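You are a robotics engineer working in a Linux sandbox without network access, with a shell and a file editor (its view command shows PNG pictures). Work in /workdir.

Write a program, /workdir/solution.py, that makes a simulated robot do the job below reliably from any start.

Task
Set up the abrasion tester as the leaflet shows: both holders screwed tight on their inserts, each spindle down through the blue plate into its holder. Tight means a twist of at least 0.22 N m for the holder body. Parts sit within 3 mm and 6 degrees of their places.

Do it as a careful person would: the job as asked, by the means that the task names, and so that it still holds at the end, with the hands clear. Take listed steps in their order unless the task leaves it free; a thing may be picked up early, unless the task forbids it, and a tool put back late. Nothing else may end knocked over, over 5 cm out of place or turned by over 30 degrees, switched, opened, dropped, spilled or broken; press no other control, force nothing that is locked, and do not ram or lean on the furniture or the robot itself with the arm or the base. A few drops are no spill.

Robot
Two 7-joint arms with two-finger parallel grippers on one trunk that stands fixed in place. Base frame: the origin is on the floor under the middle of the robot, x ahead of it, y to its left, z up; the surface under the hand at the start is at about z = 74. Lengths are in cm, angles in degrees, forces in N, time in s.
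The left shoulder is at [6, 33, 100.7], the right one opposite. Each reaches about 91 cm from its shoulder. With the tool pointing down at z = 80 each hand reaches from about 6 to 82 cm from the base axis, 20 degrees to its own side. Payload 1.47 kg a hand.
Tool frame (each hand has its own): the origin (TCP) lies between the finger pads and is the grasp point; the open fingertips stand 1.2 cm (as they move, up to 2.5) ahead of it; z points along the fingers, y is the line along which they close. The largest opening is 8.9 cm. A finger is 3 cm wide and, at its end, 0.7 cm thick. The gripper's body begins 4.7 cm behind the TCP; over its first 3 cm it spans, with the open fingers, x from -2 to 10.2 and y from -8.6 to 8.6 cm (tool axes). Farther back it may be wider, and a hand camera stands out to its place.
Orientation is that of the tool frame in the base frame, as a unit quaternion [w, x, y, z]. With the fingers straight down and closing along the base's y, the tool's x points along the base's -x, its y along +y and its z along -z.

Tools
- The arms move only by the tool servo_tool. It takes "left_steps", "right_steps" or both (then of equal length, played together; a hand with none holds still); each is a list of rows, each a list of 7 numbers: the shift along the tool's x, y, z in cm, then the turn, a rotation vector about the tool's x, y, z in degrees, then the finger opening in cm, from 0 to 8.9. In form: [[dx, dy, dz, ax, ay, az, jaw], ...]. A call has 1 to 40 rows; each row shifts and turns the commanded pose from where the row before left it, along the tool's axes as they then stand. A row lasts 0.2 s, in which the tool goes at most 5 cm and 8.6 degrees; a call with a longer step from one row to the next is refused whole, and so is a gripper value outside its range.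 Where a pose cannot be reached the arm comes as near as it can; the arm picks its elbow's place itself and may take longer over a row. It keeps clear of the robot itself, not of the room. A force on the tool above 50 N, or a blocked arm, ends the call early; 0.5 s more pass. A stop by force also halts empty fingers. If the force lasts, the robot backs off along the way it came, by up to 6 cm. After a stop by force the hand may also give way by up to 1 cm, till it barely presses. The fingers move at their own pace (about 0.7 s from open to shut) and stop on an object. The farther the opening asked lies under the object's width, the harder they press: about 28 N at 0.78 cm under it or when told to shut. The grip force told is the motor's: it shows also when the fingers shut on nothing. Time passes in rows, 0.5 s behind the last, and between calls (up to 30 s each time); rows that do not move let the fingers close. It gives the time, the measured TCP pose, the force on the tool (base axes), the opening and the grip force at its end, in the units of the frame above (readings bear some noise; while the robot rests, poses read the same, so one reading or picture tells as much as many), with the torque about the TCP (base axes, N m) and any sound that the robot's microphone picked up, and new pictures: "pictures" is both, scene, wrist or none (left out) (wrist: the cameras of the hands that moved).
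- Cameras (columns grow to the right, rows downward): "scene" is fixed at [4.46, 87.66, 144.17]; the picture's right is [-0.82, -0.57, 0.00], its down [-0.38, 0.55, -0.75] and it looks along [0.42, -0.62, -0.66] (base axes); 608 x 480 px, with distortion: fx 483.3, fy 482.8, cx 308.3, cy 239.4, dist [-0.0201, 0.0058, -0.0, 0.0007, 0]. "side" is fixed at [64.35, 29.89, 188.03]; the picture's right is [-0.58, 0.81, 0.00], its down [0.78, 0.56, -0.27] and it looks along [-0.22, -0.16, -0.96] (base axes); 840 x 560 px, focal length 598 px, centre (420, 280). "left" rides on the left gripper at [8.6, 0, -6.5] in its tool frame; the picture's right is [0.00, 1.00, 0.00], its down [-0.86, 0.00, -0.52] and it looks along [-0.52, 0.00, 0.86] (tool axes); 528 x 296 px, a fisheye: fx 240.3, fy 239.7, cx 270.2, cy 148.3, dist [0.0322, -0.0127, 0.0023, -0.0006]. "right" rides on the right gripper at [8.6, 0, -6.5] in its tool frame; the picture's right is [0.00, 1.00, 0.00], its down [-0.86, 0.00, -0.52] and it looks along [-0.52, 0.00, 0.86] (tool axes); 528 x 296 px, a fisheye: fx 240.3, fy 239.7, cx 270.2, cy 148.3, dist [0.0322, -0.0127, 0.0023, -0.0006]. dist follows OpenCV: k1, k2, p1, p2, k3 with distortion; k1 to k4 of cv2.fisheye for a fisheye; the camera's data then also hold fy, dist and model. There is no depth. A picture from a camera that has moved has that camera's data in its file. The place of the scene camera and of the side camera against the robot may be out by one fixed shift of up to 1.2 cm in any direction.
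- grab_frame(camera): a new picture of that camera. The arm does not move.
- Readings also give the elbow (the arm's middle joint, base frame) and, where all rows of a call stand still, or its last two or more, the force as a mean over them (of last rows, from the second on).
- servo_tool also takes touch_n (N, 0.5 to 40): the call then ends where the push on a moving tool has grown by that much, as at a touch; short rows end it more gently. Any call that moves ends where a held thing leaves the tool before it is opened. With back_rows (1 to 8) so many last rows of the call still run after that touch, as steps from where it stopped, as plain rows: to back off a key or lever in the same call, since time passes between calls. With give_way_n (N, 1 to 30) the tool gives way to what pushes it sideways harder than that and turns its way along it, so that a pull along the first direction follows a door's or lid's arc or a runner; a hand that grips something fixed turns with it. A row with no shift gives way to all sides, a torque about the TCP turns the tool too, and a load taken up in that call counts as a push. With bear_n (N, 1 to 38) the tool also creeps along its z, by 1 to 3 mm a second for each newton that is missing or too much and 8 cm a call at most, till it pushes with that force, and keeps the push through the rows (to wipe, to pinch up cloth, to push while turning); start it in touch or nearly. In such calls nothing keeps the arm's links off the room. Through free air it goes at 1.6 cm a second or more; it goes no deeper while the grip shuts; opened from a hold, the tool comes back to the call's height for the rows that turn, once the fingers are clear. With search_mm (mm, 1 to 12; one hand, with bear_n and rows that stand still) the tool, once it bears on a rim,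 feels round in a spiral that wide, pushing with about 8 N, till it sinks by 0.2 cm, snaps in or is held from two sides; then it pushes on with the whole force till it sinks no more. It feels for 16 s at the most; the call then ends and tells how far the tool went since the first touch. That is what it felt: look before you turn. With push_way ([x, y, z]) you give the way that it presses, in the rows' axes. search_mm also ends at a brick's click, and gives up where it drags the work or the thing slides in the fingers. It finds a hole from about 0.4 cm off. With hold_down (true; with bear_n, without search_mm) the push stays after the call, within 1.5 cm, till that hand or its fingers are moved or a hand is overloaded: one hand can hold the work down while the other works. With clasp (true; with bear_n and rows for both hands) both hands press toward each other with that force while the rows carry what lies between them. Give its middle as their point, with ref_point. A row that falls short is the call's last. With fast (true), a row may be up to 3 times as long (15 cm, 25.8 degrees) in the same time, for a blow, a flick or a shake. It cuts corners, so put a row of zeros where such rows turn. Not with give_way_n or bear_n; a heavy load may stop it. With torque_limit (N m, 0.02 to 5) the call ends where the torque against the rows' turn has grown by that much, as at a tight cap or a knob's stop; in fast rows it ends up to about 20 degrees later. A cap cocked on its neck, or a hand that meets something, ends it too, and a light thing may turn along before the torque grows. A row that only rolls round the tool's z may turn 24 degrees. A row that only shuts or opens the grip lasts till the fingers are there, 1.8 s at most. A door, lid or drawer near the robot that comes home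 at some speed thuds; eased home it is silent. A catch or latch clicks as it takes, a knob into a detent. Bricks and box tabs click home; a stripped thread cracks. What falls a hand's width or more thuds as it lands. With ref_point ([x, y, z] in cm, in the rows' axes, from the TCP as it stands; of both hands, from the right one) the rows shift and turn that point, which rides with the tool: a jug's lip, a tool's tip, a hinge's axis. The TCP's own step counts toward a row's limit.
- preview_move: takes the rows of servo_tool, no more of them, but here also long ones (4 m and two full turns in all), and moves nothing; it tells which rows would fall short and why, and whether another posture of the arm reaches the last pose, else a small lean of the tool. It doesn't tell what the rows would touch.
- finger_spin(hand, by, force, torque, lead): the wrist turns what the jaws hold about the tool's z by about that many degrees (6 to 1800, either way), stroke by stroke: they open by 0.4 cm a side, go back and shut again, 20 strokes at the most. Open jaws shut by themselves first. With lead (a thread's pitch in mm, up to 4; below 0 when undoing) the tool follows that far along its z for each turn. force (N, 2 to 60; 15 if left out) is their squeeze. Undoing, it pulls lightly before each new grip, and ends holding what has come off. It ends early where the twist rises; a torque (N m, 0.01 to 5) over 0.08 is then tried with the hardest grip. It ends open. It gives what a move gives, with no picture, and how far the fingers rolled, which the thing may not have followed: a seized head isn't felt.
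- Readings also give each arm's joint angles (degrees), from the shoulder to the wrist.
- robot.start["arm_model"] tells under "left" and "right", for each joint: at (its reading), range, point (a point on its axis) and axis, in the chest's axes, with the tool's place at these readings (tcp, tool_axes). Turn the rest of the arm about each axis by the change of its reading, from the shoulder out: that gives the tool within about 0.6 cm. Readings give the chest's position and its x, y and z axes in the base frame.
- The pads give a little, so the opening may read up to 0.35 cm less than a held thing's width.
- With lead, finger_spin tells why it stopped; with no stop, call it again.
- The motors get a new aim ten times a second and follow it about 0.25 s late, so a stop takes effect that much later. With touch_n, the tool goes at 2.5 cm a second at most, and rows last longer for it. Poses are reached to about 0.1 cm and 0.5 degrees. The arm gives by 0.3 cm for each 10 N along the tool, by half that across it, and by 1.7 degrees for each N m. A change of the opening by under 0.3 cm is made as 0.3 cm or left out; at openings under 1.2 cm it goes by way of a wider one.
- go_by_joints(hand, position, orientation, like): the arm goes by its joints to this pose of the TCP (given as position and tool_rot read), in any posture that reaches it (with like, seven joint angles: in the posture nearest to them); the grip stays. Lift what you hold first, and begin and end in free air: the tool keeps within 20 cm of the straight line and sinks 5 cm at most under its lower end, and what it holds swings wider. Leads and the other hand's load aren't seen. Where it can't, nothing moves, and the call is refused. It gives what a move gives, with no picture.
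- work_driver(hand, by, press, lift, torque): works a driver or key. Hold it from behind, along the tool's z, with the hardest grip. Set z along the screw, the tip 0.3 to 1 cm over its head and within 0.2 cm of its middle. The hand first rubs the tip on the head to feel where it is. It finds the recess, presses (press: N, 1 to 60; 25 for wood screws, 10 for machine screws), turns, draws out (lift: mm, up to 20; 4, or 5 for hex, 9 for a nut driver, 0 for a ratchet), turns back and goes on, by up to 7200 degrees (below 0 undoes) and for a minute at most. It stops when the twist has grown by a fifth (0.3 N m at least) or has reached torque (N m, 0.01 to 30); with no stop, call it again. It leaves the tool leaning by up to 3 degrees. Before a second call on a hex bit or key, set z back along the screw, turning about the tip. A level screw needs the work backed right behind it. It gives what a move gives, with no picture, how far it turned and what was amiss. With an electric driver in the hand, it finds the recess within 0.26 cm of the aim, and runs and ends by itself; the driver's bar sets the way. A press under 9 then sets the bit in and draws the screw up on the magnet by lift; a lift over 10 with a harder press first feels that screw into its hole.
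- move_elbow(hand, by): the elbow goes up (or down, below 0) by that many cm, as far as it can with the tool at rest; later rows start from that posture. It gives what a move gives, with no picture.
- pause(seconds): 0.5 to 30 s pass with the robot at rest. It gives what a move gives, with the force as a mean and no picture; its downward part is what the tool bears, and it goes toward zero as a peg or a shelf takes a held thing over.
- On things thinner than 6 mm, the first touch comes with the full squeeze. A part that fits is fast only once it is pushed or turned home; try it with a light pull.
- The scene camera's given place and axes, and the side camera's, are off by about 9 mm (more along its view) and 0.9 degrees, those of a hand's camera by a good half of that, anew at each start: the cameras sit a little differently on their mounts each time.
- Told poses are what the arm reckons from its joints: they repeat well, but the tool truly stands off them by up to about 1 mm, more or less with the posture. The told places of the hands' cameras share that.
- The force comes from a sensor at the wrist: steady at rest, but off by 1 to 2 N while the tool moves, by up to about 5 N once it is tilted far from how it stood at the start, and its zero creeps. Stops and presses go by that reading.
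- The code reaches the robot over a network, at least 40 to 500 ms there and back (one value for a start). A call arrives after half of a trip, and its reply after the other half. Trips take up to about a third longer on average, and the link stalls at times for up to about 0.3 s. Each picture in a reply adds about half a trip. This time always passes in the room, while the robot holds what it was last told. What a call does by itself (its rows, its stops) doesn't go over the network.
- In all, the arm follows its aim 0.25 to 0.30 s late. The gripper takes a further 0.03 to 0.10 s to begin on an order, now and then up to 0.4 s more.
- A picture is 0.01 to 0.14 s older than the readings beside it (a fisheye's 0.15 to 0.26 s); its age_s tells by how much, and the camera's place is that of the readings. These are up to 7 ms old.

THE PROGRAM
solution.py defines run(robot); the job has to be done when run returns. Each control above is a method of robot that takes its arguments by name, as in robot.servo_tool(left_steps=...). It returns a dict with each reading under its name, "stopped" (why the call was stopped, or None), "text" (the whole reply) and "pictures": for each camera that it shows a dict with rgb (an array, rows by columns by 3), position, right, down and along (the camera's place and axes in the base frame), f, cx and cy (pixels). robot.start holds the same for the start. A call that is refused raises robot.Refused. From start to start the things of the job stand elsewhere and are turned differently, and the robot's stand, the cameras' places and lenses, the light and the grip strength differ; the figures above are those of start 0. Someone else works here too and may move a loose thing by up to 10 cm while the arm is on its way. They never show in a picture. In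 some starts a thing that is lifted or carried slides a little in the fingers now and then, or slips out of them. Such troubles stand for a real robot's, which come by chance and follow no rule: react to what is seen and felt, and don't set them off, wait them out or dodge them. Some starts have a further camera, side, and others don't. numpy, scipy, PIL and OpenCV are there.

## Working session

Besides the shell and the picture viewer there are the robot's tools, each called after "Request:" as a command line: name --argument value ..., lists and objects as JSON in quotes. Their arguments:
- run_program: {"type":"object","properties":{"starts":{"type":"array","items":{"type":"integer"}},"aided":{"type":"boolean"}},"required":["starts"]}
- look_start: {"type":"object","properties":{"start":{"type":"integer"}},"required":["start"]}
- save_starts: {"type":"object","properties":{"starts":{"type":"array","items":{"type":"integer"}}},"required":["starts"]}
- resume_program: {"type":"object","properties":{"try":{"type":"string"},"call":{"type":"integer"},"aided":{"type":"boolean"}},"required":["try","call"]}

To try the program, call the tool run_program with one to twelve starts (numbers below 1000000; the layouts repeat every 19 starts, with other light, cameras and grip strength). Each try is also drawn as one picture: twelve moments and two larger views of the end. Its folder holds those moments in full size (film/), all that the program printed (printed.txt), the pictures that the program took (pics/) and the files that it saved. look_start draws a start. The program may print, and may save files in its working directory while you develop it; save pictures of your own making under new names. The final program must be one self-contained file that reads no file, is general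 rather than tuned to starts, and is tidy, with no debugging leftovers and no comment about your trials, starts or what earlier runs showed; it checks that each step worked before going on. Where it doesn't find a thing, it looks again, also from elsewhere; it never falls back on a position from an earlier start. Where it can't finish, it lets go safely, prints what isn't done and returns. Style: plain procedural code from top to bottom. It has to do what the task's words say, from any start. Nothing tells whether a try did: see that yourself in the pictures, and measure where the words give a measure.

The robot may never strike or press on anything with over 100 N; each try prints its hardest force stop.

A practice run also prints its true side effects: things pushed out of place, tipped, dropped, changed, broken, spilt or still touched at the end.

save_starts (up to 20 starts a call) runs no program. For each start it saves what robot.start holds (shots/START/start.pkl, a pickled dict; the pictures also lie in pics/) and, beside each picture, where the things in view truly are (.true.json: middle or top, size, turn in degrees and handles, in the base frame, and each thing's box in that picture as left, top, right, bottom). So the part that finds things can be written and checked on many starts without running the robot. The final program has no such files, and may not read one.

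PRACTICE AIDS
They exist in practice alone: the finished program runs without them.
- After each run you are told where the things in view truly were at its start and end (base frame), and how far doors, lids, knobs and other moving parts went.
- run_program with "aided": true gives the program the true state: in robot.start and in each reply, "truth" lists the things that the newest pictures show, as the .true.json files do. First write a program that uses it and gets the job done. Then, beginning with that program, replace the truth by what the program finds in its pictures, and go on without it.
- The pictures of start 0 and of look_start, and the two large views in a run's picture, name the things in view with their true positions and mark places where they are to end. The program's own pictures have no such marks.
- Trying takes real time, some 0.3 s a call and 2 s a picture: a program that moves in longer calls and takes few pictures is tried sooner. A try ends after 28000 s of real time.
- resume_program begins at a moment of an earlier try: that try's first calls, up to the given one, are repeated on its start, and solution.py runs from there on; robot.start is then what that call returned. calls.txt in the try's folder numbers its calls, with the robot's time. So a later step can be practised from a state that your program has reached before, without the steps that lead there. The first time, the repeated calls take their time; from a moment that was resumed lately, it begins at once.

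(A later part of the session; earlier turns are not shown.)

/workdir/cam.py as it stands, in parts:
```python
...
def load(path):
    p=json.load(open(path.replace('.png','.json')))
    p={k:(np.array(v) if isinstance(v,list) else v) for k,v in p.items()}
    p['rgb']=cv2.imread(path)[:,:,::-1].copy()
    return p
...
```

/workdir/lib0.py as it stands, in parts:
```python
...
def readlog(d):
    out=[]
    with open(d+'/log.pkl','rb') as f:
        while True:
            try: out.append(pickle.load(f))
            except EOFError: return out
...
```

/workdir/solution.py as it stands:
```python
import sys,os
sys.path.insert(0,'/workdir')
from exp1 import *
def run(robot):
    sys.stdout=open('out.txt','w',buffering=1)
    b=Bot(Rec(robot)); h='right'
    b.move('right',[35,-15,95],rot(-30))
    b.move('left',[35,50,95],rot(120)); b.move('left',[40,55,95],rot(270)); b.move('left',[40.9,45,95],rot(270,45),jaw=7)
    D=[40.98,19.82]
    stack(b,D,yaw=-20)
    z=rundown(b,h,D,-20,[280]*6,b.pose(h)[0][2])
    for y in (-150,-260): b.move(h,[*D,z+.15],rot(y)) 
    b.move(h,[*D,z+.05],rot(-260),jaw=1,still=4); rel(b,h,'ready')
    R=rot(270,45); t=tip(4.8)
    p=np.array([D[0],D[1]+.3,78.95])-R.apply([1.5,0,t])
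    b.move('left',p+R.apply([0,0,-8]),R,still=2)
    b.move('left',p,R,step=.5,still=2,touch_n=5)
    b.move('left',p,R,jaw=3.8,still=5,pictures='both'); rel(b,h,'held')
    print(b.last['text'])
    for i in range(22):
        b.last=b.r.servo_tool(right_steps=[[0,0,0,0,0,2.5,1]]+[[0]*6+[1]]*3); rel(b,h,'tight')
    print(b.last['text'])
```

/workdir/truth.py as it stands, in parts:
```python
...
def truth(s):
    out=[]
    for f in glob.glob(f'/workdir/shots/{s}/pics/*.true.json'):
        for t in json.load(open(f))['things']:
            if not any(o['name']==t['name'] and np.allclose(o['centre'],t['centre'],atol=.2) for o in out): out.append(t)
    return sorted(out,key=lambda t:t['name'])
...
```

```bash
cd /workdir; cat cam.py; cat fit0.py; cat ba.py; cat mont.py; cat truth.py; cat m4.py
```

```text
import json,cv2,numpy as np
def load(path):
    p=json.load(open(path.replace('.png','.json')))
    p={k:(np.array(v) if isinstance(v,list) else v) for k,v in p.items()}
    p['rgb']=cv2.imread(path)[:,:,::-1].copy()
    return p
def project(p,P):
    P=np.asarray(P,float); d=P-p['position']
    x,y,z=d@p['right'],d@p['down'],d@p['along']
    fy=p.get('fy',p['f'])
    if p.get('model')=='fisheye':
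        r=np.hypot(x,y)+1e-12; th=np.arctan2(r,z); k=p['dist']; t2=th*th
        s=th*(1+t2*(k[0]+t2*(k[1]+t2*(k[2]+t2*k[3]))))/r
        return np.stack([p['cx']+p['f']*s*x,p['cy']+fy*s*y],-1)
    x,y=x/z,y/z
    if p.get('model')=='radial':
        k1,k2,p1,p2,k3=p['dist']; r2=x*x+y*y; s=1+r2*(k1+r2*(k2+r2*k3))
        x,y=x*s+2*p1*x*y+p2*(r2+2*x*x),y*s+p1*(r2+2*y*y)+2*p2*x*y
    return np.stack([p['cx']+p['f']*x,p['cy']+fy*y],-1)
def ray(p,uv):
    uv=np.asarray(uv,float); fy=p.get('fy',p['f'])
    x=(uv[...,0]-p['cx'])/p['f']; y=(uv[...,1]-p['cy'])/fy
    if p.get('model')=='fisheye':
        rd=np.hypot(x,y)+1e-12; th=rd.copy(); k=p['dist']
        for _ in range(8):
            t2=th*th; th=rd/(1+t2*(k[0]+t2*(k[1]+t2*(k[2]+t2*k[3]))))
        x,y,z=np.sin(th)*x/rd,np.sin(th)*y/rd,np.cos(th)
    else:
        if p.get('model')=='radial':
            k1,k2,p1,p2,k3=p['dist']; x0,y0=x,y
            for _ in range(6):
                r2=x*x+y*y; s=1+r2*(k1+r2*(k2+r2*k3))
                x,y=(x0-2*p1*x*y-p2*(r2+2*x*x))/s,(y0-p1*(r2+2*y*y)-2*p2*x*y)/s
        z=np.ones_like(x)
    d=x[...,None]*p['right']+y[...,None]*p['down']+z[...,None]*p['along']
    return d/np.linalg.norm(d,axis=-1,keepdims=True)
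def onplane(p,uv,z):
    d=ray(p,uv); t=(z-p['position'][2])/d[...,2]
    return p['position']+d*t[...,None]
def tri(ps,uvs):
    A=np.zeros((3,3));b=np.zeros(3)
    for p,uv in zip(ps,uvs):
        d=ray(p,np.array(uv,float)); M=np.eye(3)-np.outer(d,d); A+=M; b+=M@p['position']
    return np.linalg.solve(A,b)
def ortho(p,c,z,half,ppc):
    n=int(2*half*ppc); a=(np.arange(n)-n/2+.5)/ppc
    X=c[0]-a[:,None]+0*a[None]; Y=c[1]-a[None]+0*a[:,None]
    uv=project(p,np.stack([X,Y,np.full_like(X,z)],-1)).astype(np.float32)
    return cv2.remap(p['rgb'],uv[...,0],uv[...,1],cv2.INTER_CUBIC)
from ba import *
from scipy.ndimage import map_coordinates,gaussian_filter1d
def circ(cx,cy,z,r,n=48,a0=0,a1=360):
    a=np.radians(np.linspace(a0,a1,n,endpoint=False)+.5*(a1-a0)/n)
    return np.stack([cx+r*np.cos(a),cy+r*np.sin(a),z+0*a],1),np.stack([-np.sin(a),np.cos(a),0*a],1)
def seg(a,b,n=12):
    a,b=np.array(a,float),np.array(b,float); t=(np.arange(n)+.5)/n
    return a+t[:,None]*(b-a),np.tile((b-a)/np.linalg.norm(b-a),(n,1))
def place(P,x,y,yaw,z=0):
    return Rot.from_euler('z',yaw,degrees=True).apply(P)+[x,y,z]
def edges(p,P,T,R):
    uv=project(p,P); t=project(p,P+.01*T)-uv; t/=np.linalg.norm(t,axis=1,keepdims=True); n=np.stack([-t[:,1],t[:,0]],1)
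    s=np.arange(-R-2,R+2.01,.25)
    img=p.setdefault('fl',p['rgb'].astype(np.float32))
    prof=0
    for o in (-1,0,1):
        q=(uv[:,None]+s[None,:,None]*n[:,None]+o*t[:,None]).astype(np.float32)
        prof=prof+cv2.remap(img,q[...,0],q[...,1],cv2.INTER_CUBIC)/3
    g=np.linalg.norm(gaussian_filter1d(prof,2,axis=1,order=1),axis=2)*4
    gg=g[:,8:-8]*np.exp(-.5*(s[8:-8]/(1.2*R))**2); k=gg.argmax(1)+8; i=np.arange(len(k))
    a,b,c=g[i,k-1],g[i,k],g[i,k+1]; ok=(b>=a)&(b>=c)&(b>6)&(uv[:,0]>4)&(uv[:,0]<523)&(uv[:,1]>4)&(uv[:,1]<291)
    d=s[k]+.25*.5*(a-c)/np.minimum(a-2*b+c,-1e-6)
    return uv+d[:,None]*n,n,ok
def fit(pics,model,th,free,Rs=(5,3,2,1.5),draw=None,sc=3):
    th=dict(th)
    cx=lambda t:np.array([t.get('c%d'%i,0) for i in range(6)])
    for R in Rs:
        obs=[]
        for p in pics:
            q=corr(p,cx(th)); P,T=model(th,q); obs.append(edges(q,P,T,R))
        def res(v):
            t=dict(th); t.update(zip(free,v)); o=[]
            for p,(m,n,ok) in zip(pics,obs):
                q=corr(p,cx(t)); o.append(np.sum((project(q,model(t,q)[0])-m)*n,1)[ok])
            return np.concatenate(o)
        if free:
            r=least_squares(res,[th[k] for k in free],loss='cauchy',f_scale=max(.3,R/5),diff_step=None); th.update(zip(free,r.x))
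    if free: print('med',np.median(abs(r.fun)).round(3),len(r.fun),{k:round(float(th[k]),3) for k in free})
    if draw:
        ims=[]
        for p in pics:
            q=corr(p,cx(th)); uv=project(q,model(th,q)[0]); im=cv2.resize(p['rgb'],None,fx=sc,fy=sc,interpolation=cv2.INTER_CUBIC)
            u=((uv+.5)*sc-.5)
            for a in u: cv2.circle(im,tuple(np.round(a).astype(int)),1,(0,255,0),-1)
            lo=np.clip(u.min(0)-20,0,None).astype(int); hi=(u.max(0)+20).astype(int)
            ims.append(im[lo[1]:hi[1],lo[0]:hi[0]])
        h=max(i.shape[0] for i in ims);w=max(i.shape[1] for i in ims); cols=max(1,min(len(ims),1900//w))
        ims=[cv2.copyMakeBorder(i,0,h-i.shape[0],0,w-i.shape[1],0) for i in ims]
        while len(ims)%cols: ims.append(ims[0]*0)
        cv2.imwrite(draw,np.vstack([np.hstack(ims[i:i+cols]) for i in range(0,len(ims),cols)])[:,:,::-1])
    return th
def cat(L): return np.vstack([a for a,b in L]),np.vstack([b for a,b in L])
import glob,sys,itertools
from cam import *
from scipy.optimize import least_squares
from scipy.spatial.transform import Rotation as Rot
def corr(p,x):
    q=dict(p); M=np.stack([p['right'],p['down'],p['along']],1)
    U,_,V=np.linalg.svd(M); M=U@V
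    q['position']=p['position']+M@x[:3]; M=M@Rot.from_rotvec(x[3:6],degrees=True).as_matrix()
    q['right'],q['down'],q['along']=M.T
    return q
def calib(files):
    P=[load(f) for f in files]
    sift=cv2.SIFT_create(contrastThreshold=.02)
    K=[]
    for p in P:
        g=cv2.resize(cv2.cvtColor(p['rgb'],cv2.COLOR_RGB2GRAY),None,fx=2,fy=2,interpolation=cv2.INTER_CUBIC)
        k,d=sift.detectAndCompute(g,None); K.append((np.array([a.pt for a in k])/2-.25-.125,d))
    M=[]
    for i,j in itertools.combinations(range(len(P)),2):
        if np.linalg.norm(P[i]['position']-P[j]['position'])<3: continue
        m=[a for a,b in cv2.BFMatcher().knnMatch(K[i][1],K[j][1],2) if a.distance<.7*b.distance and np.linalg.norm(K[i][0][a.queryIdx]-K[j][0][a.trainIdx])>4]
        if len(m)>3: M.append((i,j,K[i][0][[a.queryIdx for a in m]],K[j][0][[a.trainIdx for a in m]]))
    def res(x):
        Q=[corr(p,x) for p in P]; out=[]
        for i,j,a,b in M:
            ra,rb=ray(Q[i],a),ray(Q[j],b); t=Q[j]['position']-Q[i]['position']; t/=np.linalg.norm(t)
            e=np.cross(ra,rb)@t
            out.append(240*e/np.sqrt(np.sum(np.cross(t,ra)**2+np.cross(t,rb)**2,1)))
        return np.concatenate(out)
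    x=np.zeros(6)
    for fs in (3,1,.4): x=least_squares(res,x,loss='cauchy',f_scale=fs).x
    r=res(x); print(len(r),np.median(abs(res(0*x))),np.median(abs(r)),x.round(3))
    return x
if __name__=='__main__':
    np.save('x_left0.npy',calib(sorted(glob.glob('runs/003_start0/pics/*left.png'))+sorted(glob.glob('runs/002_start0/pics/*left.png'))[1:]))
    calib(sorted(glob.glob('runs/003_start0/pics/*left.png')))
    np.save('x_right0.npy',calib(sorted(glob.glob('runs/003_start0/pics/*right.png'))))
import sys,cv2,numpy as np
# mont.py out scale cols [crop=x0,y0,x1,y1] files
out,sc,cols=sys.argv[1],float(sys.argv[2]),int(sys.argv[3]); fs=sys.argv[4:]; crop=None
if fs[0].startswith('crop='): crop=list(map(int,fs[0][5:].split(','))); fs=fs[1:]
ims=[]
for f in fs:
    im=cv2.imread(f)
    if crop: im=im[crop[1]:crop[3],crop[0]:crop[2]]
    im=cv2.resize(im,None,fx=sc,fy=sc,interpolation=cv2.INTER_CUBIC if sc>1 else cv2.INTER_AREA)
    cv2.putText(im,f.split('/')[-1][:-4],(3,13),0,.45,(0,255,255),1); ims.append(im)
h=max(i.shape[0] for i in ims);w=max(i.shape[1] for i in ims)
ims=[cv2.copyMakeBorder(i,0,h-i.shape[0],0,w-i.shape[1],0) for i in ims]
while len(ims)%cols: ims.append(ims[0]*0)
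cv2.imwrite(out,np.vstack([np.hstack(ims[i:i+cols]) for i in range(0,len(ims),cols)]))
import json,glob,pickle,numpy as np
def truth(s):
    out=[]
    for f in glob.glob(f'/workdir/shots/{s}/pics/*.true.json'):
        for t in json.load(open(f))['things']:
            if not any(o['name']==t['name'] and np.allclose(o['centre'],t['centre'],atol=.2) for o in out): out.append(t)
    return sorted(out,key=lambda t:t['name'])
if __name__=='__main__':
  for s in range(19):
    st=pickle.load(open(f'shots/{s}/start.pkl','rb'))
    print('==',s,st['left_position'],st['right_position'],st['chest position'],list(st['pictures']),np.round(st['pictures']['scene']['position']))
    T=truth(s)
    names=sorted(set(t['name'] for t in T))
    print('  '+'; '.join(n.split()[-1]+' '+' '.join(f"({t['centre'][0]:.0f},{t['centre'][1]:.0f}"+(f",y{t['yaw']:.0f},z{t['foot_top_z'][0]},{t['size']}" if n[0] in 'ag' else '')+')' for t in T if t['name']==n) for n in names))
from m2 import *
def slot(cx,cy,z,l,r,vert):
    if not vert: return [seg((cx-l,cy+s*r,z),(cx+l,cy+s*r,z),6) for s in(-1,1)]+[circ(cx+l,cy,z,r,5,-90,90),circ(cx-l,cy,z,r,5,90,270)]
    return [seg((cx+s*r,cy-l,z),(cx+s*r,cy+l,z),6) for s in(-1,1)]+[circ(cx,cy+l,z,r,5,0,180),circ(cx,cy-l,z,r,5,180,360)]
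def plate(t,q):
    z=t['pz']; V=[(t['a'],t['b']),(t['a'],t['c']),(t['d'],t['e']),(t['f'],t['g'])]; V=V+[(-a,b) for a,b in V[::-1]]
    L=[seg((*V[i],z),(*V[(i+1)%8],z),int(n)) for i,n in enumerate([3,9,8,4,8,9,3,24])]
    for s in(-1,1): L+=slot(s*t['slx'],t['sly'],z,t['sll'],t['slr'],0)+[circ(s*t['ux'],t['uy'],t['uz'],t['ur'],20)]
    L+=slot(0,t['sly2'],z,t['sll'],t['slr'],1)
    P,T=cat(L); return place(P,t['px'],t['py'],t['pyaw']),place(T,0,0,t['pyaw'])
def base(t,q):
    L=[]
    for s in (-1,1):
        L+=[circ(s*t['dx'],t['dy'],t['dz'],t['dr']), circ(s*t['bx'],t['by'],t['bz'],t['br'],20), circ(s*t['rx']+t['ro'],t['ry'],t['rz'],t['rr'],20)]
        for u in (-1,1): L+=[circ(s*t['sx'],u*t['sy']+t['so'],t['sz'],t['sr'],8)]
    L+=[circ(0,t['by2'],t['bz'],t['br'],20),circ(t['ro'],t['ry2'],t['rz'],t['rr'],20)]
    P,T=cat(L); return place(P,t['x'],t['y'],t['yaw']),place(T,0,0,t['yaw'])
def both(t,q): return base(t,q) if q['position'][1]<35 else plate(t,q)
if __name__=='__main__':
    th=pickle.load(open('th8_left0.pkl','rb'))
    th.update(bx=11.8,by=5.4,by2=-4.3,bz=82.9,br=1.3,rx=5.5,ro=.5,ry=6,ry2=4.65,rz=82.6,rr=1.5,sx=14.7,sy=8.2,so=0,sz=77.4,sr=.27,
      px=62.2,py=48.9,pyaw=179,pz=74.5,a=12.7,b=6.6,c=3.5,d=9.9,e=-4.9,f=1.7,g=-6.5,slx=5.5,sly=5.1,sly2=3.75,sll=1.1,slr=.6,ux=7.8,uy=-3,uz=77,ur=1.2)
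    pb=pics_of('left',[0]+list(range(2,17))); pp=pics_of('left',range(18,26))
    th=fit(pb,base,th,'bx by by2 bz rx ro ry ry2 rz sx sy so sz'.split(),Rs=(6,4,3))
    th=fit(pp,plate,th,'px py pyaw pz a c d e f g slx sly sly2 ux uy uz'.split(),Rs=(6,4,3))
    th=fit(pb+pp,both,th,[k for k in th if k not in('b','dy')],Rs=(2.5,2,1.5))
    fit([pb[i] for i in (1,6,14)]+[pp[5]],both,th,[],Rs=(),draw='v/a.png',sc=2)
    pickle.dump(th,open('th8.pkl','wb'))
```

View /workdir/start0/pics/000_scene.png

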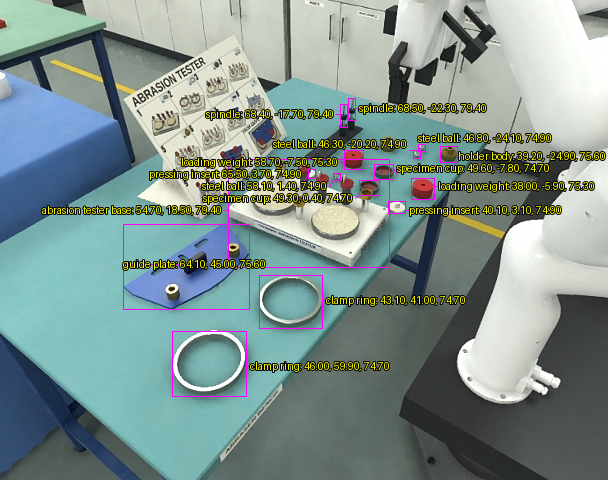

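```bash
cd /workdir; ls runs runs/003_start0/pics runs/002_start0/pics v | head -150; cat runs/006_start8/calls.txt | tail -30 | cut -c1-200; python -c "
from truth import *
for t in truth(8): print(t)
"
```

```text
runs:
002_start0
003_start0
004_start8
005_start8
006_start8
007_start8
008_start8
009_start8
010_start8
011_start8
012_start8
013_start8
014_start8

runs/002_start0/pics:
000_left.json
000_left.png
000_right.json
000_right.png
000_scene.json
000_scene.png
000_side.json
000_side.png
002_left.json
002_left.png
003_left.json
003_left.png
005_left.json
005_left.png
006_left.json
006_left.png
007_left.json
007_left.png
009_left.json
009_left.png
010_left.json
010_left.png

runs/003_start0/pics:
000_left.json
000_left.png
000_right.json
000_right.png
000_scene.json
000_scene.png
000_side.json
000_side.png
002_left.json
002_left.png
003_left.json
003_left.png
005_left.json
005_left.png
006_left.json
006_left.png
008_left.json
008_left.png
009_left.json
009_left.png
010_left.json
010_left.png
011_left.json
011_left.png
012_left.json
012_left.png
014_left.json
014_left.png
015_left.json
015_left.png
018_left.json
018_left.png
019_left.json
019_left.png
020_left.json
020_left.png
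022_left.json
022_left.png
023_left.json
023_left.png
024_left.json
024_left.png
028_right.json
028_right.png
030_right.json
030_right.png
032_right.json
032_right.png
034_right.json
034_right.png
036_right.json
036_right.png
038_right.json
038_right.png
040_right.json
040_right.png
042_right.json
042_right.png
044_right.json
044_right.png
046_right.json
046_right.png
048_right.json
048_right.png
050_right.json
050_right.png

v:
a.png
b.png
3 6.7 s servo_tool
4 8.6 s servo_tool
5 10.4 s servo_tool
6 12.4 s servo_tool
7 15.5 s servo_tool
8 15.9 s grab_frame
9 19.0 s servo_tool
10 21.2 s servo_tool
11 21.6 s grab_frame
12 24.1 s servo_tool
13 24.5 s grab_frame
14 26.4 s servo_tool
15 27.8 s servo_tool
16 28.2 s grab_frame
17 28.6 s grab_frame
18 32.3 s servo_tool
19 34.1 s servo_tool
20 35.9 s servo_tool
21 37.9 s servo_tool
22 41.1 s servo_tool
23 41.4 s grab_frame
24 44.6 s servo_tool
25 46.8 s servo_tool
26 47.1 s grab_frame
27 50.5 s servo_tool
28 50.9 s grab_frame
29 52.9 s servo_tool
30 54.5 s servo_tool
31 54.9 s grab_frame
32 56.8 s servo_tool
{'name': 'abrasion tester base', 'centre': [43.0, 12.0, 79.4], 'size': [31.6, 18.6, 10.8], 'yaw': -90.0, 'tilt': 0, 'foot_top_z': [74.0, 84.8], 'box': [287, 192, 469, 306]}
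{'name': 'clamp ring', 'centre': [35.1, 41.0, 74.7], 'size': [12.0, 12.0, 1.4], 'yaw': 85.0, 'tilt': 0, 'foot_top_z': [74.0, 75.4], 'box': [202, 247, 253, 309]}
{'name': 'clamp ring', 'centre': [37.3, 60.0, 74.7], 'size': [12.0, 12.0, 1.4], 'yaw': 152.0, 'tilt': 0, 'foot_top_z': [74.0, 75.4], 'box': [87, 225, 137, 268]}
{'name': 'guide plate', 'centre': [62.2, 48.9, 75.6], 'size': [25.6, 13.2, 3.2], 'yaw': 179.0, 'tilt': 0, 'foot_top_z': [74.0, 77.2], 'box': [168, 85, 237, 205]}
{'name': 'holder body', 'centre': [48.1, -29.6, 75.6], 'size': [4.4, 4.4, 3.3], 'yaw': -24.0, 'tilt': 0, 'foot_top_z': [74.0, 77.3], 'box': [591, 231, 616, 255]}
{'name': 'loading weight', 'centre': [37.2, -9.9, 75.3], 'size': [5.0, 5.0, 2.7], 'yaw': -66.0, 'tilt': 0, 'foot_top_z': [74.0, 76.7], 'box': [480, 275, 509, 304]}
{'name': 'loading weight', 'centre': [33.6, -17.9, 75.3], 'size': [5.0, 5.0, 2.7], 'yaw': 170.0, 'tilt': 0, 'foot_top_z': [74.0, 76.7], 'box': [522, 298, 552, 328]}
{'name': 'pressing insert', 'centre': [28.6, 3.4, 74.9], 'size': [3.8, 3.8, 1.9], 'yaw': -34.0, 'tilt': 0, 'foot_top_z': [74.0, 75.9], 'box': [408, 320, 428, 341]}
{'name': 'pressing insert', 'centre': [40.4, -21.8, 74.9], 'size': [3.8, 3.8, 1.9], 'yaw': 93.0, 'tilt': 0, 'foot_top_z': [74.0, 75.9], 'box': [548, 270, 569, 290]}
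{'name': 'specimen cup', 'centre': [28.3, 22.7, 74.7], 'size': [4.8, 4.8, 1.4], 'yaw': 94.0, 'tilt': 0, 'foot_top_z': [74.0, 75.4], 'box': [299, 308, 326, 335]}
{'name': 'specimen cup', 'centre': [58.7, 0.2, 74.7], 'size': [4.8, 4.8, 1.4], 'yaw': 129.0, 'tilt': 0, 'foot_top_z': [74.0, 75.4], 'box': [436, 165, 462, 190]}
{'name': 'spindle', 'centre': [58.5, -23.2, 79.4], 'size': [2.0, 2.0, 9.6], 'yaw': -90.0, 'tilt': 0, 'foot_top_z': [74.6, 84.2], 'box': [571, 167, 585, 185]}
{'name': 'spindle', 'centre': [58.5, -27.8, 79.4], 'size': [2.0, 2.0, 9.6], 'yaw': -90.0, 'tilt': 0, 'foot_top_z': [74.6, 84.2]}
{'name': 'steel ball', 'centre': [62.0, 8.2, 74.9], 'size': [1.9, 1.9, 1.9], 'yaw': 44.0, 'tilt': 0, 'foot_top_z': [74.0, 75.9]}
{'name': 'steel ball', 'centre': [27.6, -17.0, 74.9], 'size': [1.9, 1.9, 1.9], 'yaw': -174.0, 'tilt': 0, 'foot_top_z': [74.0, 75.9], 'box': [525, 340, 535, 351]}
{'name': 'steel ball', 'centre': [46.7, -20.9, 74.9], 'size': [1.9, 1.9, 1.9], 'yaw': -89.0, 'tilt': 0, 'foot_top_z': [74.0, 75.9], 'box': [551, 241, 561, 251]}
```

View /workdir/shots/8/pics/000_side.png

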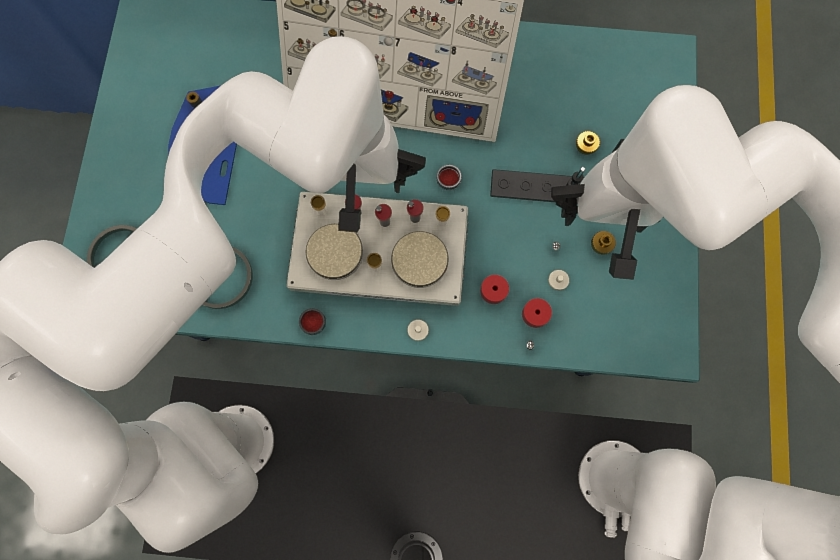

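```bash
cd /workdir; python -c "
import pickle,numpy as np
st=pickle.load(open('shots/8/start.pkl','rb'))
for h in ('left','right'):
  m=st['arm_model'][h]
  for k,v in m.items():
    if k=='joints':
      for j in v: print(j)
    else: print(k,v)
print([k for k in st])
from truth import *
SL,SR=np.array([6,33]),np.array([6,-33])
for s in range(19):
  T=truth(s); b=[t for t in T if 'base' in t['name']][0]; a=np.radians(b['yaw']); M=np.array([[np.cos(a),-np.sin(a)],[np.sin(a),np.cos(a)]])
  f=lambda c:'%d/%d'%(np.linalg.norm(c[:2]-SL),np.linalg.norm(c[:2]-SR))
  print(s,b['centre'][:2],b['yaw'],'discs',[f(M@[u*7.8,-2.1]+b['centre'][:2]) for u in(1,-1)],end=' ')
  for n in ('ring','plate','cup','insert','body','ball','spindle','weight'):
    print(n[:3],*[f(np.array(t['centre'])) for t in T if n in t['name']],end=' | ')
  print()
"
```

```text
at [41.12, -8.4, -11.99, 110.71, -1.78, 77.54, -150.41]
range [[-175.0, 175.0], [-116.0, 118.0], [-175.0, 175.0], [-3.0, 181.0], [-175.0, 175.0], [-95.0, 178.0], [-175.0, 175.0]]
point [[6.0, 33.0, 0.0], [6.0, 33.0, 0.0], [2.77, 35.82, 28.99], [7.32, 33.3, 29.74], [37.96, 16.14, 29.9], [37.96, 16.14, 29.9], [44.56, 12.39, 20.19]]
axis [[0.0, 0.0, -1.0], [0.6576, 0.7534, 0.0], [0.1101, -0.0961, -0.9893], [0.4884, 0.8721, -0.0304], [-0.8486, 0.4828, 0.2161], [0.4945, 0.8692, -0.0001], [0.0004, -0.0001, 1.0]]
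slides [False, False, False, False, False, False, False]
tcp [44.55, 12.39, 5.21]
tool_axes [[-1.0, 0.0007, 0.0004], [0.0007, 1.0, 0.0001], [-0.0004, 0.0001, -1.0]]
at [79.42, -32.74, -45.17, 118.31, -22.57, 86.49, -139.26]
range [[-175.0, 175.0], [-116.0, 118.0], [-175.0, 175.0], [-3.0, 181.0], [-175.0, 175.0], [-95.0, 178.0], [-175.0, 175.0]]
point [[6.0, -33.0, 0.0], [6.0, -33.0, 0.0], [3.09, -48.58, 24.65], [7.32, -46.2, 26.65], [35.52, -25.88, 31.62], [35.52, -25.88, 31.62], [41.27, -20.93, 21.9]]
axis [[0.0, 0.0, 1.0], [-0.983, 0.1836, 0.0], [-0.0993, -0.5316, 0.8411], [-0.5835, 0.7158, 0.3836], [0.7567, 0.6507, -0.0633], [-0.652, 0.7582, 0.0005], [-0.0019, -0.001, -1.0]]
slides [False, False, False, False, False, False, False]
tcp [41.24, -20.95, 6.93]
tool_axes [[-1.0, 0.0008, 0.0019], [0.0008, 1.0, -0.001], [-0.0019, -0.001, -1.0]]
['stopped', 'text', 'time', 'left_position', 'left_tool_rot', 'left_wrist_force', 'left_torque', 'left_finger_gap', 'left_grasp_force', 'left_joint angles', 'left_elbow', 'right_position', 'right_tool_rot', 'right_wrist_force', 'right_torque', 'right_finger_gap', 'right_grasp_force', 'right_joint angles', 'right_elbow', 'chest position', 'chest axes', 'pictures', 'arm_model']
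0 [54.7, 18.5] -176.0 discs ['42/66', '57/78'] rin 37/82 48/101 | pla 59/97 | cup 54/54 59/50 | ins 45/49 66/69 | bod 66/34 | bal 60/62 66/42 70/41 | spi 80/64 83/63 | wei 66/58 50/41 | 
1 [60.0, 26.9] -179.0 discs ['46/77', '61/87'] rin 45/89 53/109 | pla 72/114 | cup 90/76 68/48 | ins 53/66 87/65 | bod 55/47 | bal 69/75 75/84 66/70 | spi 81/70 84/69 | wei 47/60 75/61 | 
2 [43.7, 26.1] -90.0 discs ['38/62', '35/75'] rin 34/90 50/108 | pla 58/108 | cup 23/76 23/62 | ins 59/49 53/44 | bod 45/49 | bal 59/75 68/69 70/65 | spi 66/58 69/56 | wei 53/81 48/36 | 
3 [56.0, 12.2] -88.0 discs ['56/60', '49/71'] rin 43/81 48/100 | pla 68/106 | cup 64/47 77/54 | ins 75/45 72/78 | bod 44/50 | bal 73/55 71/39 71/83 | spi 88/66 91/65 | wei 100/70 94/61 | 
4 [53.0, 22.0] -90.0 discs ['48/65', '45/77'] rin 44/92 51/108 | pla 65/111 | cup 48/49 69/36 | ins 61/41 40/53 | bod 80/63 | bal 65/52 73/62 72/42 | spi 84/72 86/71 | wei 57/53 62/62 | 
5 [54.2, 12.9] -87.0 discs ['54/60', '47/70'] rin 48/87 52/101 | pla 68/108 | cup 66/39 47/46 | ins 35/62 85/71 | bod 73/33 | bal 75/69 70/74 60/36 | spi 78/55 82/55 | wei 65/48 97/82 | 
6 [45.1, 23.0] -85.0 discs ['41/61', '36/73'] rin 35/89 44/105 | pla 68/112 | cup 43/40 47/49 | ins 57/46 54/25 | bod 68/39 | bal 36/43 61/55 66/24 | spi 66/54 68/52 | wei 30/50 54/35 | 
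7 [49.1, 12.0] 175.0 discs ['39/59', '54/68'] rin 37/78 40/95 | pla 63/102 | cup 67/44 61/55 | ins 83/43 74/29 | bod 65/31 | bal 51/42 55/39 59/31 | spi 76/60 79/58 | wei 91/77 75/43 | 
8 [43.0, 12.0] -90.0 discs ['45/51', '37/63'] rin 30/79 41/98 | pla 58/99 | cup 24/59 62/62 | ins 37/42 64/36 | bod 75/42 | bal 61/69 54/26 67/42 | spi 76/53 80/52 | wei 53/38 57/31 | 
9 [36.3, 26.7] -88.0 discs ['31/59', '27/72'] rin 33/89 48/109 | pla 54/106 | cup 48/27 65/30 | ins 18/60 66/61 | bod 46/51 | bal 47/74 38/36 33/40 | spi 62/52 65/50 | wei 46/38 67/40 | 
10 [53.0, 17.0] -90.0 discs ['50/61', '45/73'] rin 40/86 50/104 | pla 71/113 | cup 63/82 87/59 | ins 44/48 66/57 | bod 74/41 | bal 74/70 91/72 77/51 | spi 78/65 80/64 | wei 36/57 80/49 | 
11 [43.5, 23.2] -93.0 discs ['39/59', '35/73'] rin 32/87 46/107 | pla 58/106 | cup 28/52 65/26 | ins 45/33 47/42 | bod 58/33 | bal 57/65 52/55 40/45 | spi 69/56 73/54 | wei 56/50 70/45 | 
12 [58.0, 27.0] -90.0 discs ['51/72', '49/84'] rin 53/100 65/119 | pla 74/114 | cup 48/55 67/88 | ins 57/54 43/58 | bod 80/60 | bal 74/85 55/49 87/78 | spi 79/73 81/72 | wei 64/67 72/65 | 
13 [45.2, 28.2] -10.0 discs ['47/74', '31/68'] rin 35/92 53/112 | pla 63/109 | cup 37/49 50/39 | ins 45/44 50/48 | bod 60/32 | bal 78/74 68/68 44/33 | spi 66/58 69/56 | wei 50/59 68/42 | 
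14 [47.2, 14.3] -4.0 discs ['53/66', '38/56'] rin 33/75 46/97 | pla 62/102 | cup 72/28 54/47 | ins 78/36 61/38 | bod 68/35 | bal 75/51 51/36 59/52 | spi 81/58 84/57 | wei 65/62 73/44 | 
15 [40.5, 25.3] 2.0 discs ['43/70', '28/62'] rin 38/85 47/102 | pla 61/108 | cup 29/46 51/46 | ins 49/60 46/39 | bod 54/37 | bal 43/58 55/74 38/45 | spi 69/53 71/51 | wei 43/48 62/43 | 
16 [49.0, 17.6] -90.0 discs ['47/59', '41/71'] rin 38/84 46/101 | pla 68/109 | cup 55/42 36/50 | ins 51/36 59/28 | bod 76/36 | bal 68/69 58/77 76/68 | spi 76/59 80/58 | wei 65/51 63/35 | 
17 [47.7, 13.3] -86.0 discs ['48/55', '40/66'] rin 38/80 40/97 | pla 65/101 | cup 65/50 56/34 | ins 79/40 93/65 | bod 91/55 | bal 58/46 72/64 85/53 | spi 79/58 82/58 | wei 69/39 65/68 | 
18 [46.3, 27.9] 87.0 discs ['42/80', '43/67'] rin 37/93 52/112 | pla 66/114 | cup 40/50 49/56 | ins 26/60 77/59 | bod 57/27 | bal 75/73 55/80 53/46 | spi 67/54 70/52 | wei 48/41 62/45 | 
```

```bash
cd /workdir; python -c "
from lib0 import *
L=readlog('runs/014_start8')
k=0
for i,(n,a,r) in enumerate(L):
  if n=='servo_tool' and 'right_steps' in a and 45<i<95:
    s=np.array(a['right_steps']); print(i,len(s),s[:,:6].sum(0).round(2),s[-1,6],r['right_position'],r['right_wrist_force'],r['right_torque'],r['right_finger_gap'],(r['stopped'] or '')[:30])
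print(L[60][2]['text'])
"; cat runs/014_start8/printed.txt | tail -30 | cut -c1-300; ls runs/014_start8
```

```text
47 9 [0.0e+00 0.0e+00 4.0e-02 0.0e+00 0.0e+00 1.4e+02] 1.0 [40.96, 19.87, 84.3] [-1.3, -0.9, 5.2] [-0.04, 0.04, 0.01] 2.16 
49 9 [0.0e+00 0.0e+00 4.0e-02 0.0e+00 0.0e+00 1.4e+02] 1.0 [41.01, 19.8, 84.28] [0.5, 1.0, 4.8] [0.01, -0.09, 0.01] 2.16 
51 3 [-0.    0.04 -0.    0.    0.    0.  ] 1.0 [41.0, 19.8, 84.28] [0.7, -0.1, 4.9] [-0.01, -0.09, 0.0] 2.16 
52 4 [-0.01  0.03 -0.15  0.    0.    0.  ] 3.4 [40.94, 19.8, 84.21] [0.8, -0.3, 2.5] [-0.01, -0.03, -0.01] 3.44 
53 14 [   0.    0.    0.    0.    0. -280.] 3.4 [40.83, 19.89, 84.19] [-0.7, 0.9, 2.8] [-0.09, 0.0, -0.02] 3.44 
54 3 [-0.16 -0.02 -0.14 -0.23  0.04  0.77] 3.4 [41.02, 19.74, 84.19] [-0.7, -0.1, 0.5] [-0.01, -0.01, -0.01] 3.44 
55 4 [ 0.07  0.06 -0.14 -0.34  0.06 -0.39] 1.0 [40.96, 19.8, 84.27] [-0.4, -0.3, 0.1] [-0.11, -0.03, -0.01] 2.21 
56 4 [-0.01  0.02  0.19  0.23 -0.04 -0.39] 1.0 [41.07, 19.9, 84.27] [-0.6, 0.7, 1.9] [-0.09, -0.02, -0.01] 2.21 
58 9 [0.0e+00 0.0e+00 4.0e-02 0.0e+00 0.0e+00 1.4e+02] 1.0 [41.11, 19.8, 84.28] [-0.5, -1.2, 4.4] [-0.06, 0.04, 0.02] 2.21 
60 9 [0.0e+00 0.0e+00 4.0e-02 0.0e+00 0.0e+00 1.4e+02] 1.0 [40.97, 19.92, 84.27] [-1.5, 0.2, 3.9] [-0.03, 0.03, 0.01] 2.21 
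62 3 [ 0.08 -0.06 -0.    0.    0.    0.  ] 1.0 [40.98, 19.92, 84.27] [-0.9, 1.1, 3.6] [-0.03, 0.02, 0.01] 2.21 
63 4 [ 0.09 -0.05 -0.15  0.    0.    0.  ] 3.4 [41.0, 19.7, 84.21] [0.0, 1.2, 1.1] [-0.05, -0.01, -0.02] 3.36 
64 14 [   0.    0.    0.    0.    0. -280.] 3.4 [41.02, 19.66, 84.18] [-0.2, 0.2, 0.2] [0.02, -0.04, 0.0] 3.36 
65 3 [ 0.09  0.14 -0.14  0.04  0.23  0.42] 3.4 [40.99, 19.89, 84.29] [-0.5, 0.2, 0.0] [-0.03, -0.06, -0.01] 3.36 
66 4 [-0.01 -0.07 -0.03  0.32 -0.17 -0.15] 1.0 [40.95, 19.76, 84.34] [-0.5, 0.5, 0.0] [0.01, -0.02, 0.01] 2.16 
67 4 [-0.01  0.07  0.27 -0.38 -0.17 -0.17] 1.0 [41.06, 19.85, 84.32] [-1.1, -0.4, 2.9] [-0.12, -0.01, -0.02] 2.16 
69 9 [0.0e+00 0.0e+00 4.0e-02 0.0e+00 0.0e+00 1.4e+02] 1.0 [41.08, 19.91, 84.3] [0.5, 1.2, 3.4] [-0.07, -0.07, 0.01] 2.16 
71 9 [0.0e+00 0.0e+00 4.0e-02 0.0e+00 0.0e+00 1.4e+02] 1.0 [41.22, 19.78, 84.31] [0.8, -0.7, 5.1] [-0.05, 0.07, 0.01] 2.11 
73 3 [ 0.08  0.23 -0.    0.    0.    0.  ] 1.0 [40.99, 19.84, 84.31] [1.4, 0.1, 4.8] [-0.1, 0.04, 0.0] 2.11 
74 4 [ 0.02 -0.   -0.15  0.    0.    0.  ] 3.4 [40.75, 19.87, 84.17] [0.7, 0.3, 1.6] [-0.09, 0.0, 0.0] 3.36 
75 14 [   0.    0.    0.    0.    0. -280.] 3.4 [40.72, 19.88, 84.14] [0.1, 1.4, 2.2] [0.0, -0.09, -0.03] 3.4 
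76 3 [-0.27  0.03 -0.22  0.13  0.09  0.42] 3.4 [41.01, 19.81, 84.29] [-0.4, 0.4, -0.1] [-0.06, -0.06, -0.01] 3.36 
77 4 [ 0.03 -0.   -0.07  0.13  0.09 -0.39] 1.0 [41.04, 19.82, 84.36] [-0.1, 0.4, -0.1] [-0.03, -0.09, -0.02] 2.11 
78 4 [ 0.06 -0.02  0.25 -0.15 -0.21  0.08] 1.0 [41.0, 19.79, 84.35] [0.7, 1.1, 2.9] [-0.08, 0.03, 0.0] 2.11 
80 9 [0.0e+00 0.0e+00 4.0e-02 0.0e+00 0.0e+00 1.4e+02] 1.0 [41.02, 19.91, 84.31] [0.0, 1.3, 4.7] [0.02, -0.09, 0.02] 2.11 
82 9 [0.0e+00 0.0e+00 4.0e-02 0.0e+00 0.0e+00 1.4e+02] 1.0 [41.04, 19.72, 84.32] [0.3, 0.1, 4.4] [-0.09, -0.07, 0.02] 2.08 
84 3 [-0.06  0.1  -0.    0.    0.    0.  ] 1.0 [41.03, 19.73, 84.32] [0.5, -0.9, 4.7] [-0.12, -0.06, 0.03] 2.08 
85 4 [-0.05  0.09 -0.15  0.    0.    0.  ] 3.4 [40.8, 19.94, 84.17] [0.6, 0.1, 1.3] [-0.08, -0.03, 0.01] 3.31 
86 14 [   0.    0.    0.    0.    0. -280.] 3.4 [40.79, 19.99, 84.15] [0.1, 0.2, 0.3] [-0.08, -0.07, -0.02] 3.36 
87 3 [-0.24 -0.09 -0.22  0.13  0.09  0.08] 3.4 [41.02, 19.8, 84.38] [-0.5, 0.4, -0.1] [-0.06, -0.08, -0.01] 3.36 
88 4 [0.04 0.01 0.01 0.13 0.09 0.08] 1.0 [41.02, 19.82, 84.39] [-0.4, 0.7, 0.2] [-0.1, -0.07, 0.0] 0.92 
89 4 [ 0.04 -0.01  0.27 -0.27 -0.19  0.08] 1.0 [40.89, 19.89, 84.15] [-0.6, 0.3, 2.8] [-0.03, -0.01, 0.02] 0.89 
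91 9 [0.0e+00 0.0e+00 4.0e-02 0.0e+00 0.0e+00 1.4e+02] 1.0 [40.9, 19.86, 84.04] [-0.4, 0.3, 0.0] [-0.03, -0.06, 0.0] 0.89 
93 9 [0.0e+00 0.0e+00 4.0e-02 0.0e+00 0.0e+00 1.4e+02] 1.0 [40.92, 19.83, 83.92] [-0.4, 0.4, 0.2] [-0.05, -0.06, -0.01] 0.89 
time: 170.1
left_position: [40.85, 45.02, 95.03]
left_tool_rot: [0.269, 0.653, 0.653, -0.273]
left_wrist_force: [0.4, 0.0, 0.2]
left_mean force: [0.14, 0.02, -0.01]
left_torque: [0.03, 0.05, -0.06]
left_finger_gap: 7.0
left_grasp_force: 0.1
left_joint angles: [-3.9, 3.9, -36.9, 121.3, 34.2, 89.9, 37.8]
left_elbow: [11.88, 36.61, 129.7]
right_position: [40.97, 19.92, 84.27]
right_tool_rot: [0.001, -0.499, 0.866, 0.0]
right_wrist_force: [-1.5, 0.2, 3.9]
right_mean force: [-1.46, 0.22, 3.91]
right_torque: [-0.03, 0.03, 0.01]
right_finger_gap: 2.21
right_grasp_force: 21.5
right_joint angles: [97.6, 61.6, -67.7, 78.8, 56.9, 76.3, 148.7]
right_elbow: [7.3, -5.89, 112.91]
right joints allow a turn about the tool's z of: [30.0, -350.0]
chest position: [-0.01, 0.01, 100.72]
chest axes: [[1.0, 0.0, 0.0001], [0.0, 1.0, 0.0], [-0.0001, 0.0, 1.0]]
Traceback (most recent call last):
  File "solution.py", line 21, in run
    b.last=b.r.servo_tool(right_steps=[[0,0,0,0,0,2.5,1]]+[[0]*6+[1]]*3); rel(b,h,'tight')
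                                                                          ~~~^^^^^^^^^^^^^
  File "/workdir/exp1.py", line 28, in rel
    print('#',tag,c[0]['centre'],c[0]['yaw'],'body',o[0]['centre'][2],o[0]['yaw'],o[0]['tilt'],'rel',(o[0]['yaw']-c[0]['yaw'])%360,L[h+'_position'],L.get(h+'_mean force'),L[h+'_torque'],L['left_torque'],L[h+'_finger_gap'],(L['stopped'] or '')[:70],L.get('sound'))
                  ~^^^
IndexError: list index out of range
calls.txt
film
film.png
log.pkl
out.txt
pics
printed.txt
solution.py
```

```bash
cd /workdir; cat runs/006_start8/solution.py; python -c "
from lib0 import *
L=readlog('runs/004_start8')
p=L[3][2]['pictures']
for k,v in p.items(): print(k,{a:b for a,b in v.items() if a!='rgb'})
print(L[3][2]['left_position'],L[3][2]['left_tool_rot'])
"; python mont.py v/a.png 0.75 3 runs/003_start0/pics/0{28,30,32,34,36,38,40,42,44,46,48,50}_right.png
```

```text
import sys,os
sys.path.insert(0,'/workdir')
from lib0 import *
def run(robot):
    b=Bot(Rec(robot))
    def th(n): return [t['centre'] for t in b.r.grab_frame(camera='side')['truth'] if n in t['name']]
    def show(*n): brief(b.r.grab_frame(camera='side')['truth'],n); print('      T',b.last['left_torque'],b.last.get('left_mean force'))
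    b.move('right',[30,-15,95],rot(-90,25))
    D=np.array([40.9,19.8]); E=np.array([40.9,4.2])
    for k,(T,yaw,sg) in enumerate(((E,90,1),(D,20,1))):
        c=np.array([t for t in th('ring') if t[2]<76][0][:2]); o=rot(yaw).apply([0,sg,0])[:2]
        c=c+o*5.55; T=T+o*5.55
        b.move('left',[c[0],c[1],92],rot(yaw),jaw=2.5)
        b.move('left',[c[0],c[1],80],rot(yaw),still=2)
        b.move('left',[c[0],c[1],75.4-.6+tip(.9)],rot(yaw),step=1,still=2)
        b.move('left',b.pose('left')[0],rot(yaw),jaw=0,still=5,pictures='wrist')
        b.move('left',[c[0],c[1],90],rot(yaw),step=2,still=4,pictures='wrist'); show('ring')
        b.move('left',[*T,90],rot(yaw),still=2)
        b.move('left',[*T,83.3],rot(yaw),step=2,still=3,pictures='wrist'); show('ring')
        b.move('left',[*T,80.5],rot(yaw),step=.2,touch_n=4,pictures='wrist'); show('ring')
        b.move('left',b.pose('left')[0]+[0,0,.1],rot(yaw),jaw=2,still=4)
        b.move('left',[*T,92],rot(yaw),pictures='wrist'); show('ring')
    b.move('left',[35,45,95],rot(0))
left {'position': array([ 37.74,  12.02, 106.53]), 'right': array([0.0034, 1.    , 0.0037]), 'down': array([ 0.981 , -0.004 ,  0.1938]), 'along': array([ 0.1938,  0.0029, -0.981 ]), 'f': 240.3, 'cx': 270.2, 'cy': 148.3, 'fy': 239.7, 'dist': array([ 0.0322, -0.0127,  0.0023, -0.0006]), 'model': 'fisheye', 'age_s': 0.179}
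[43.61, 12.0, 97.53] [-0.174, 0.002, 0.985, 0.001]
```

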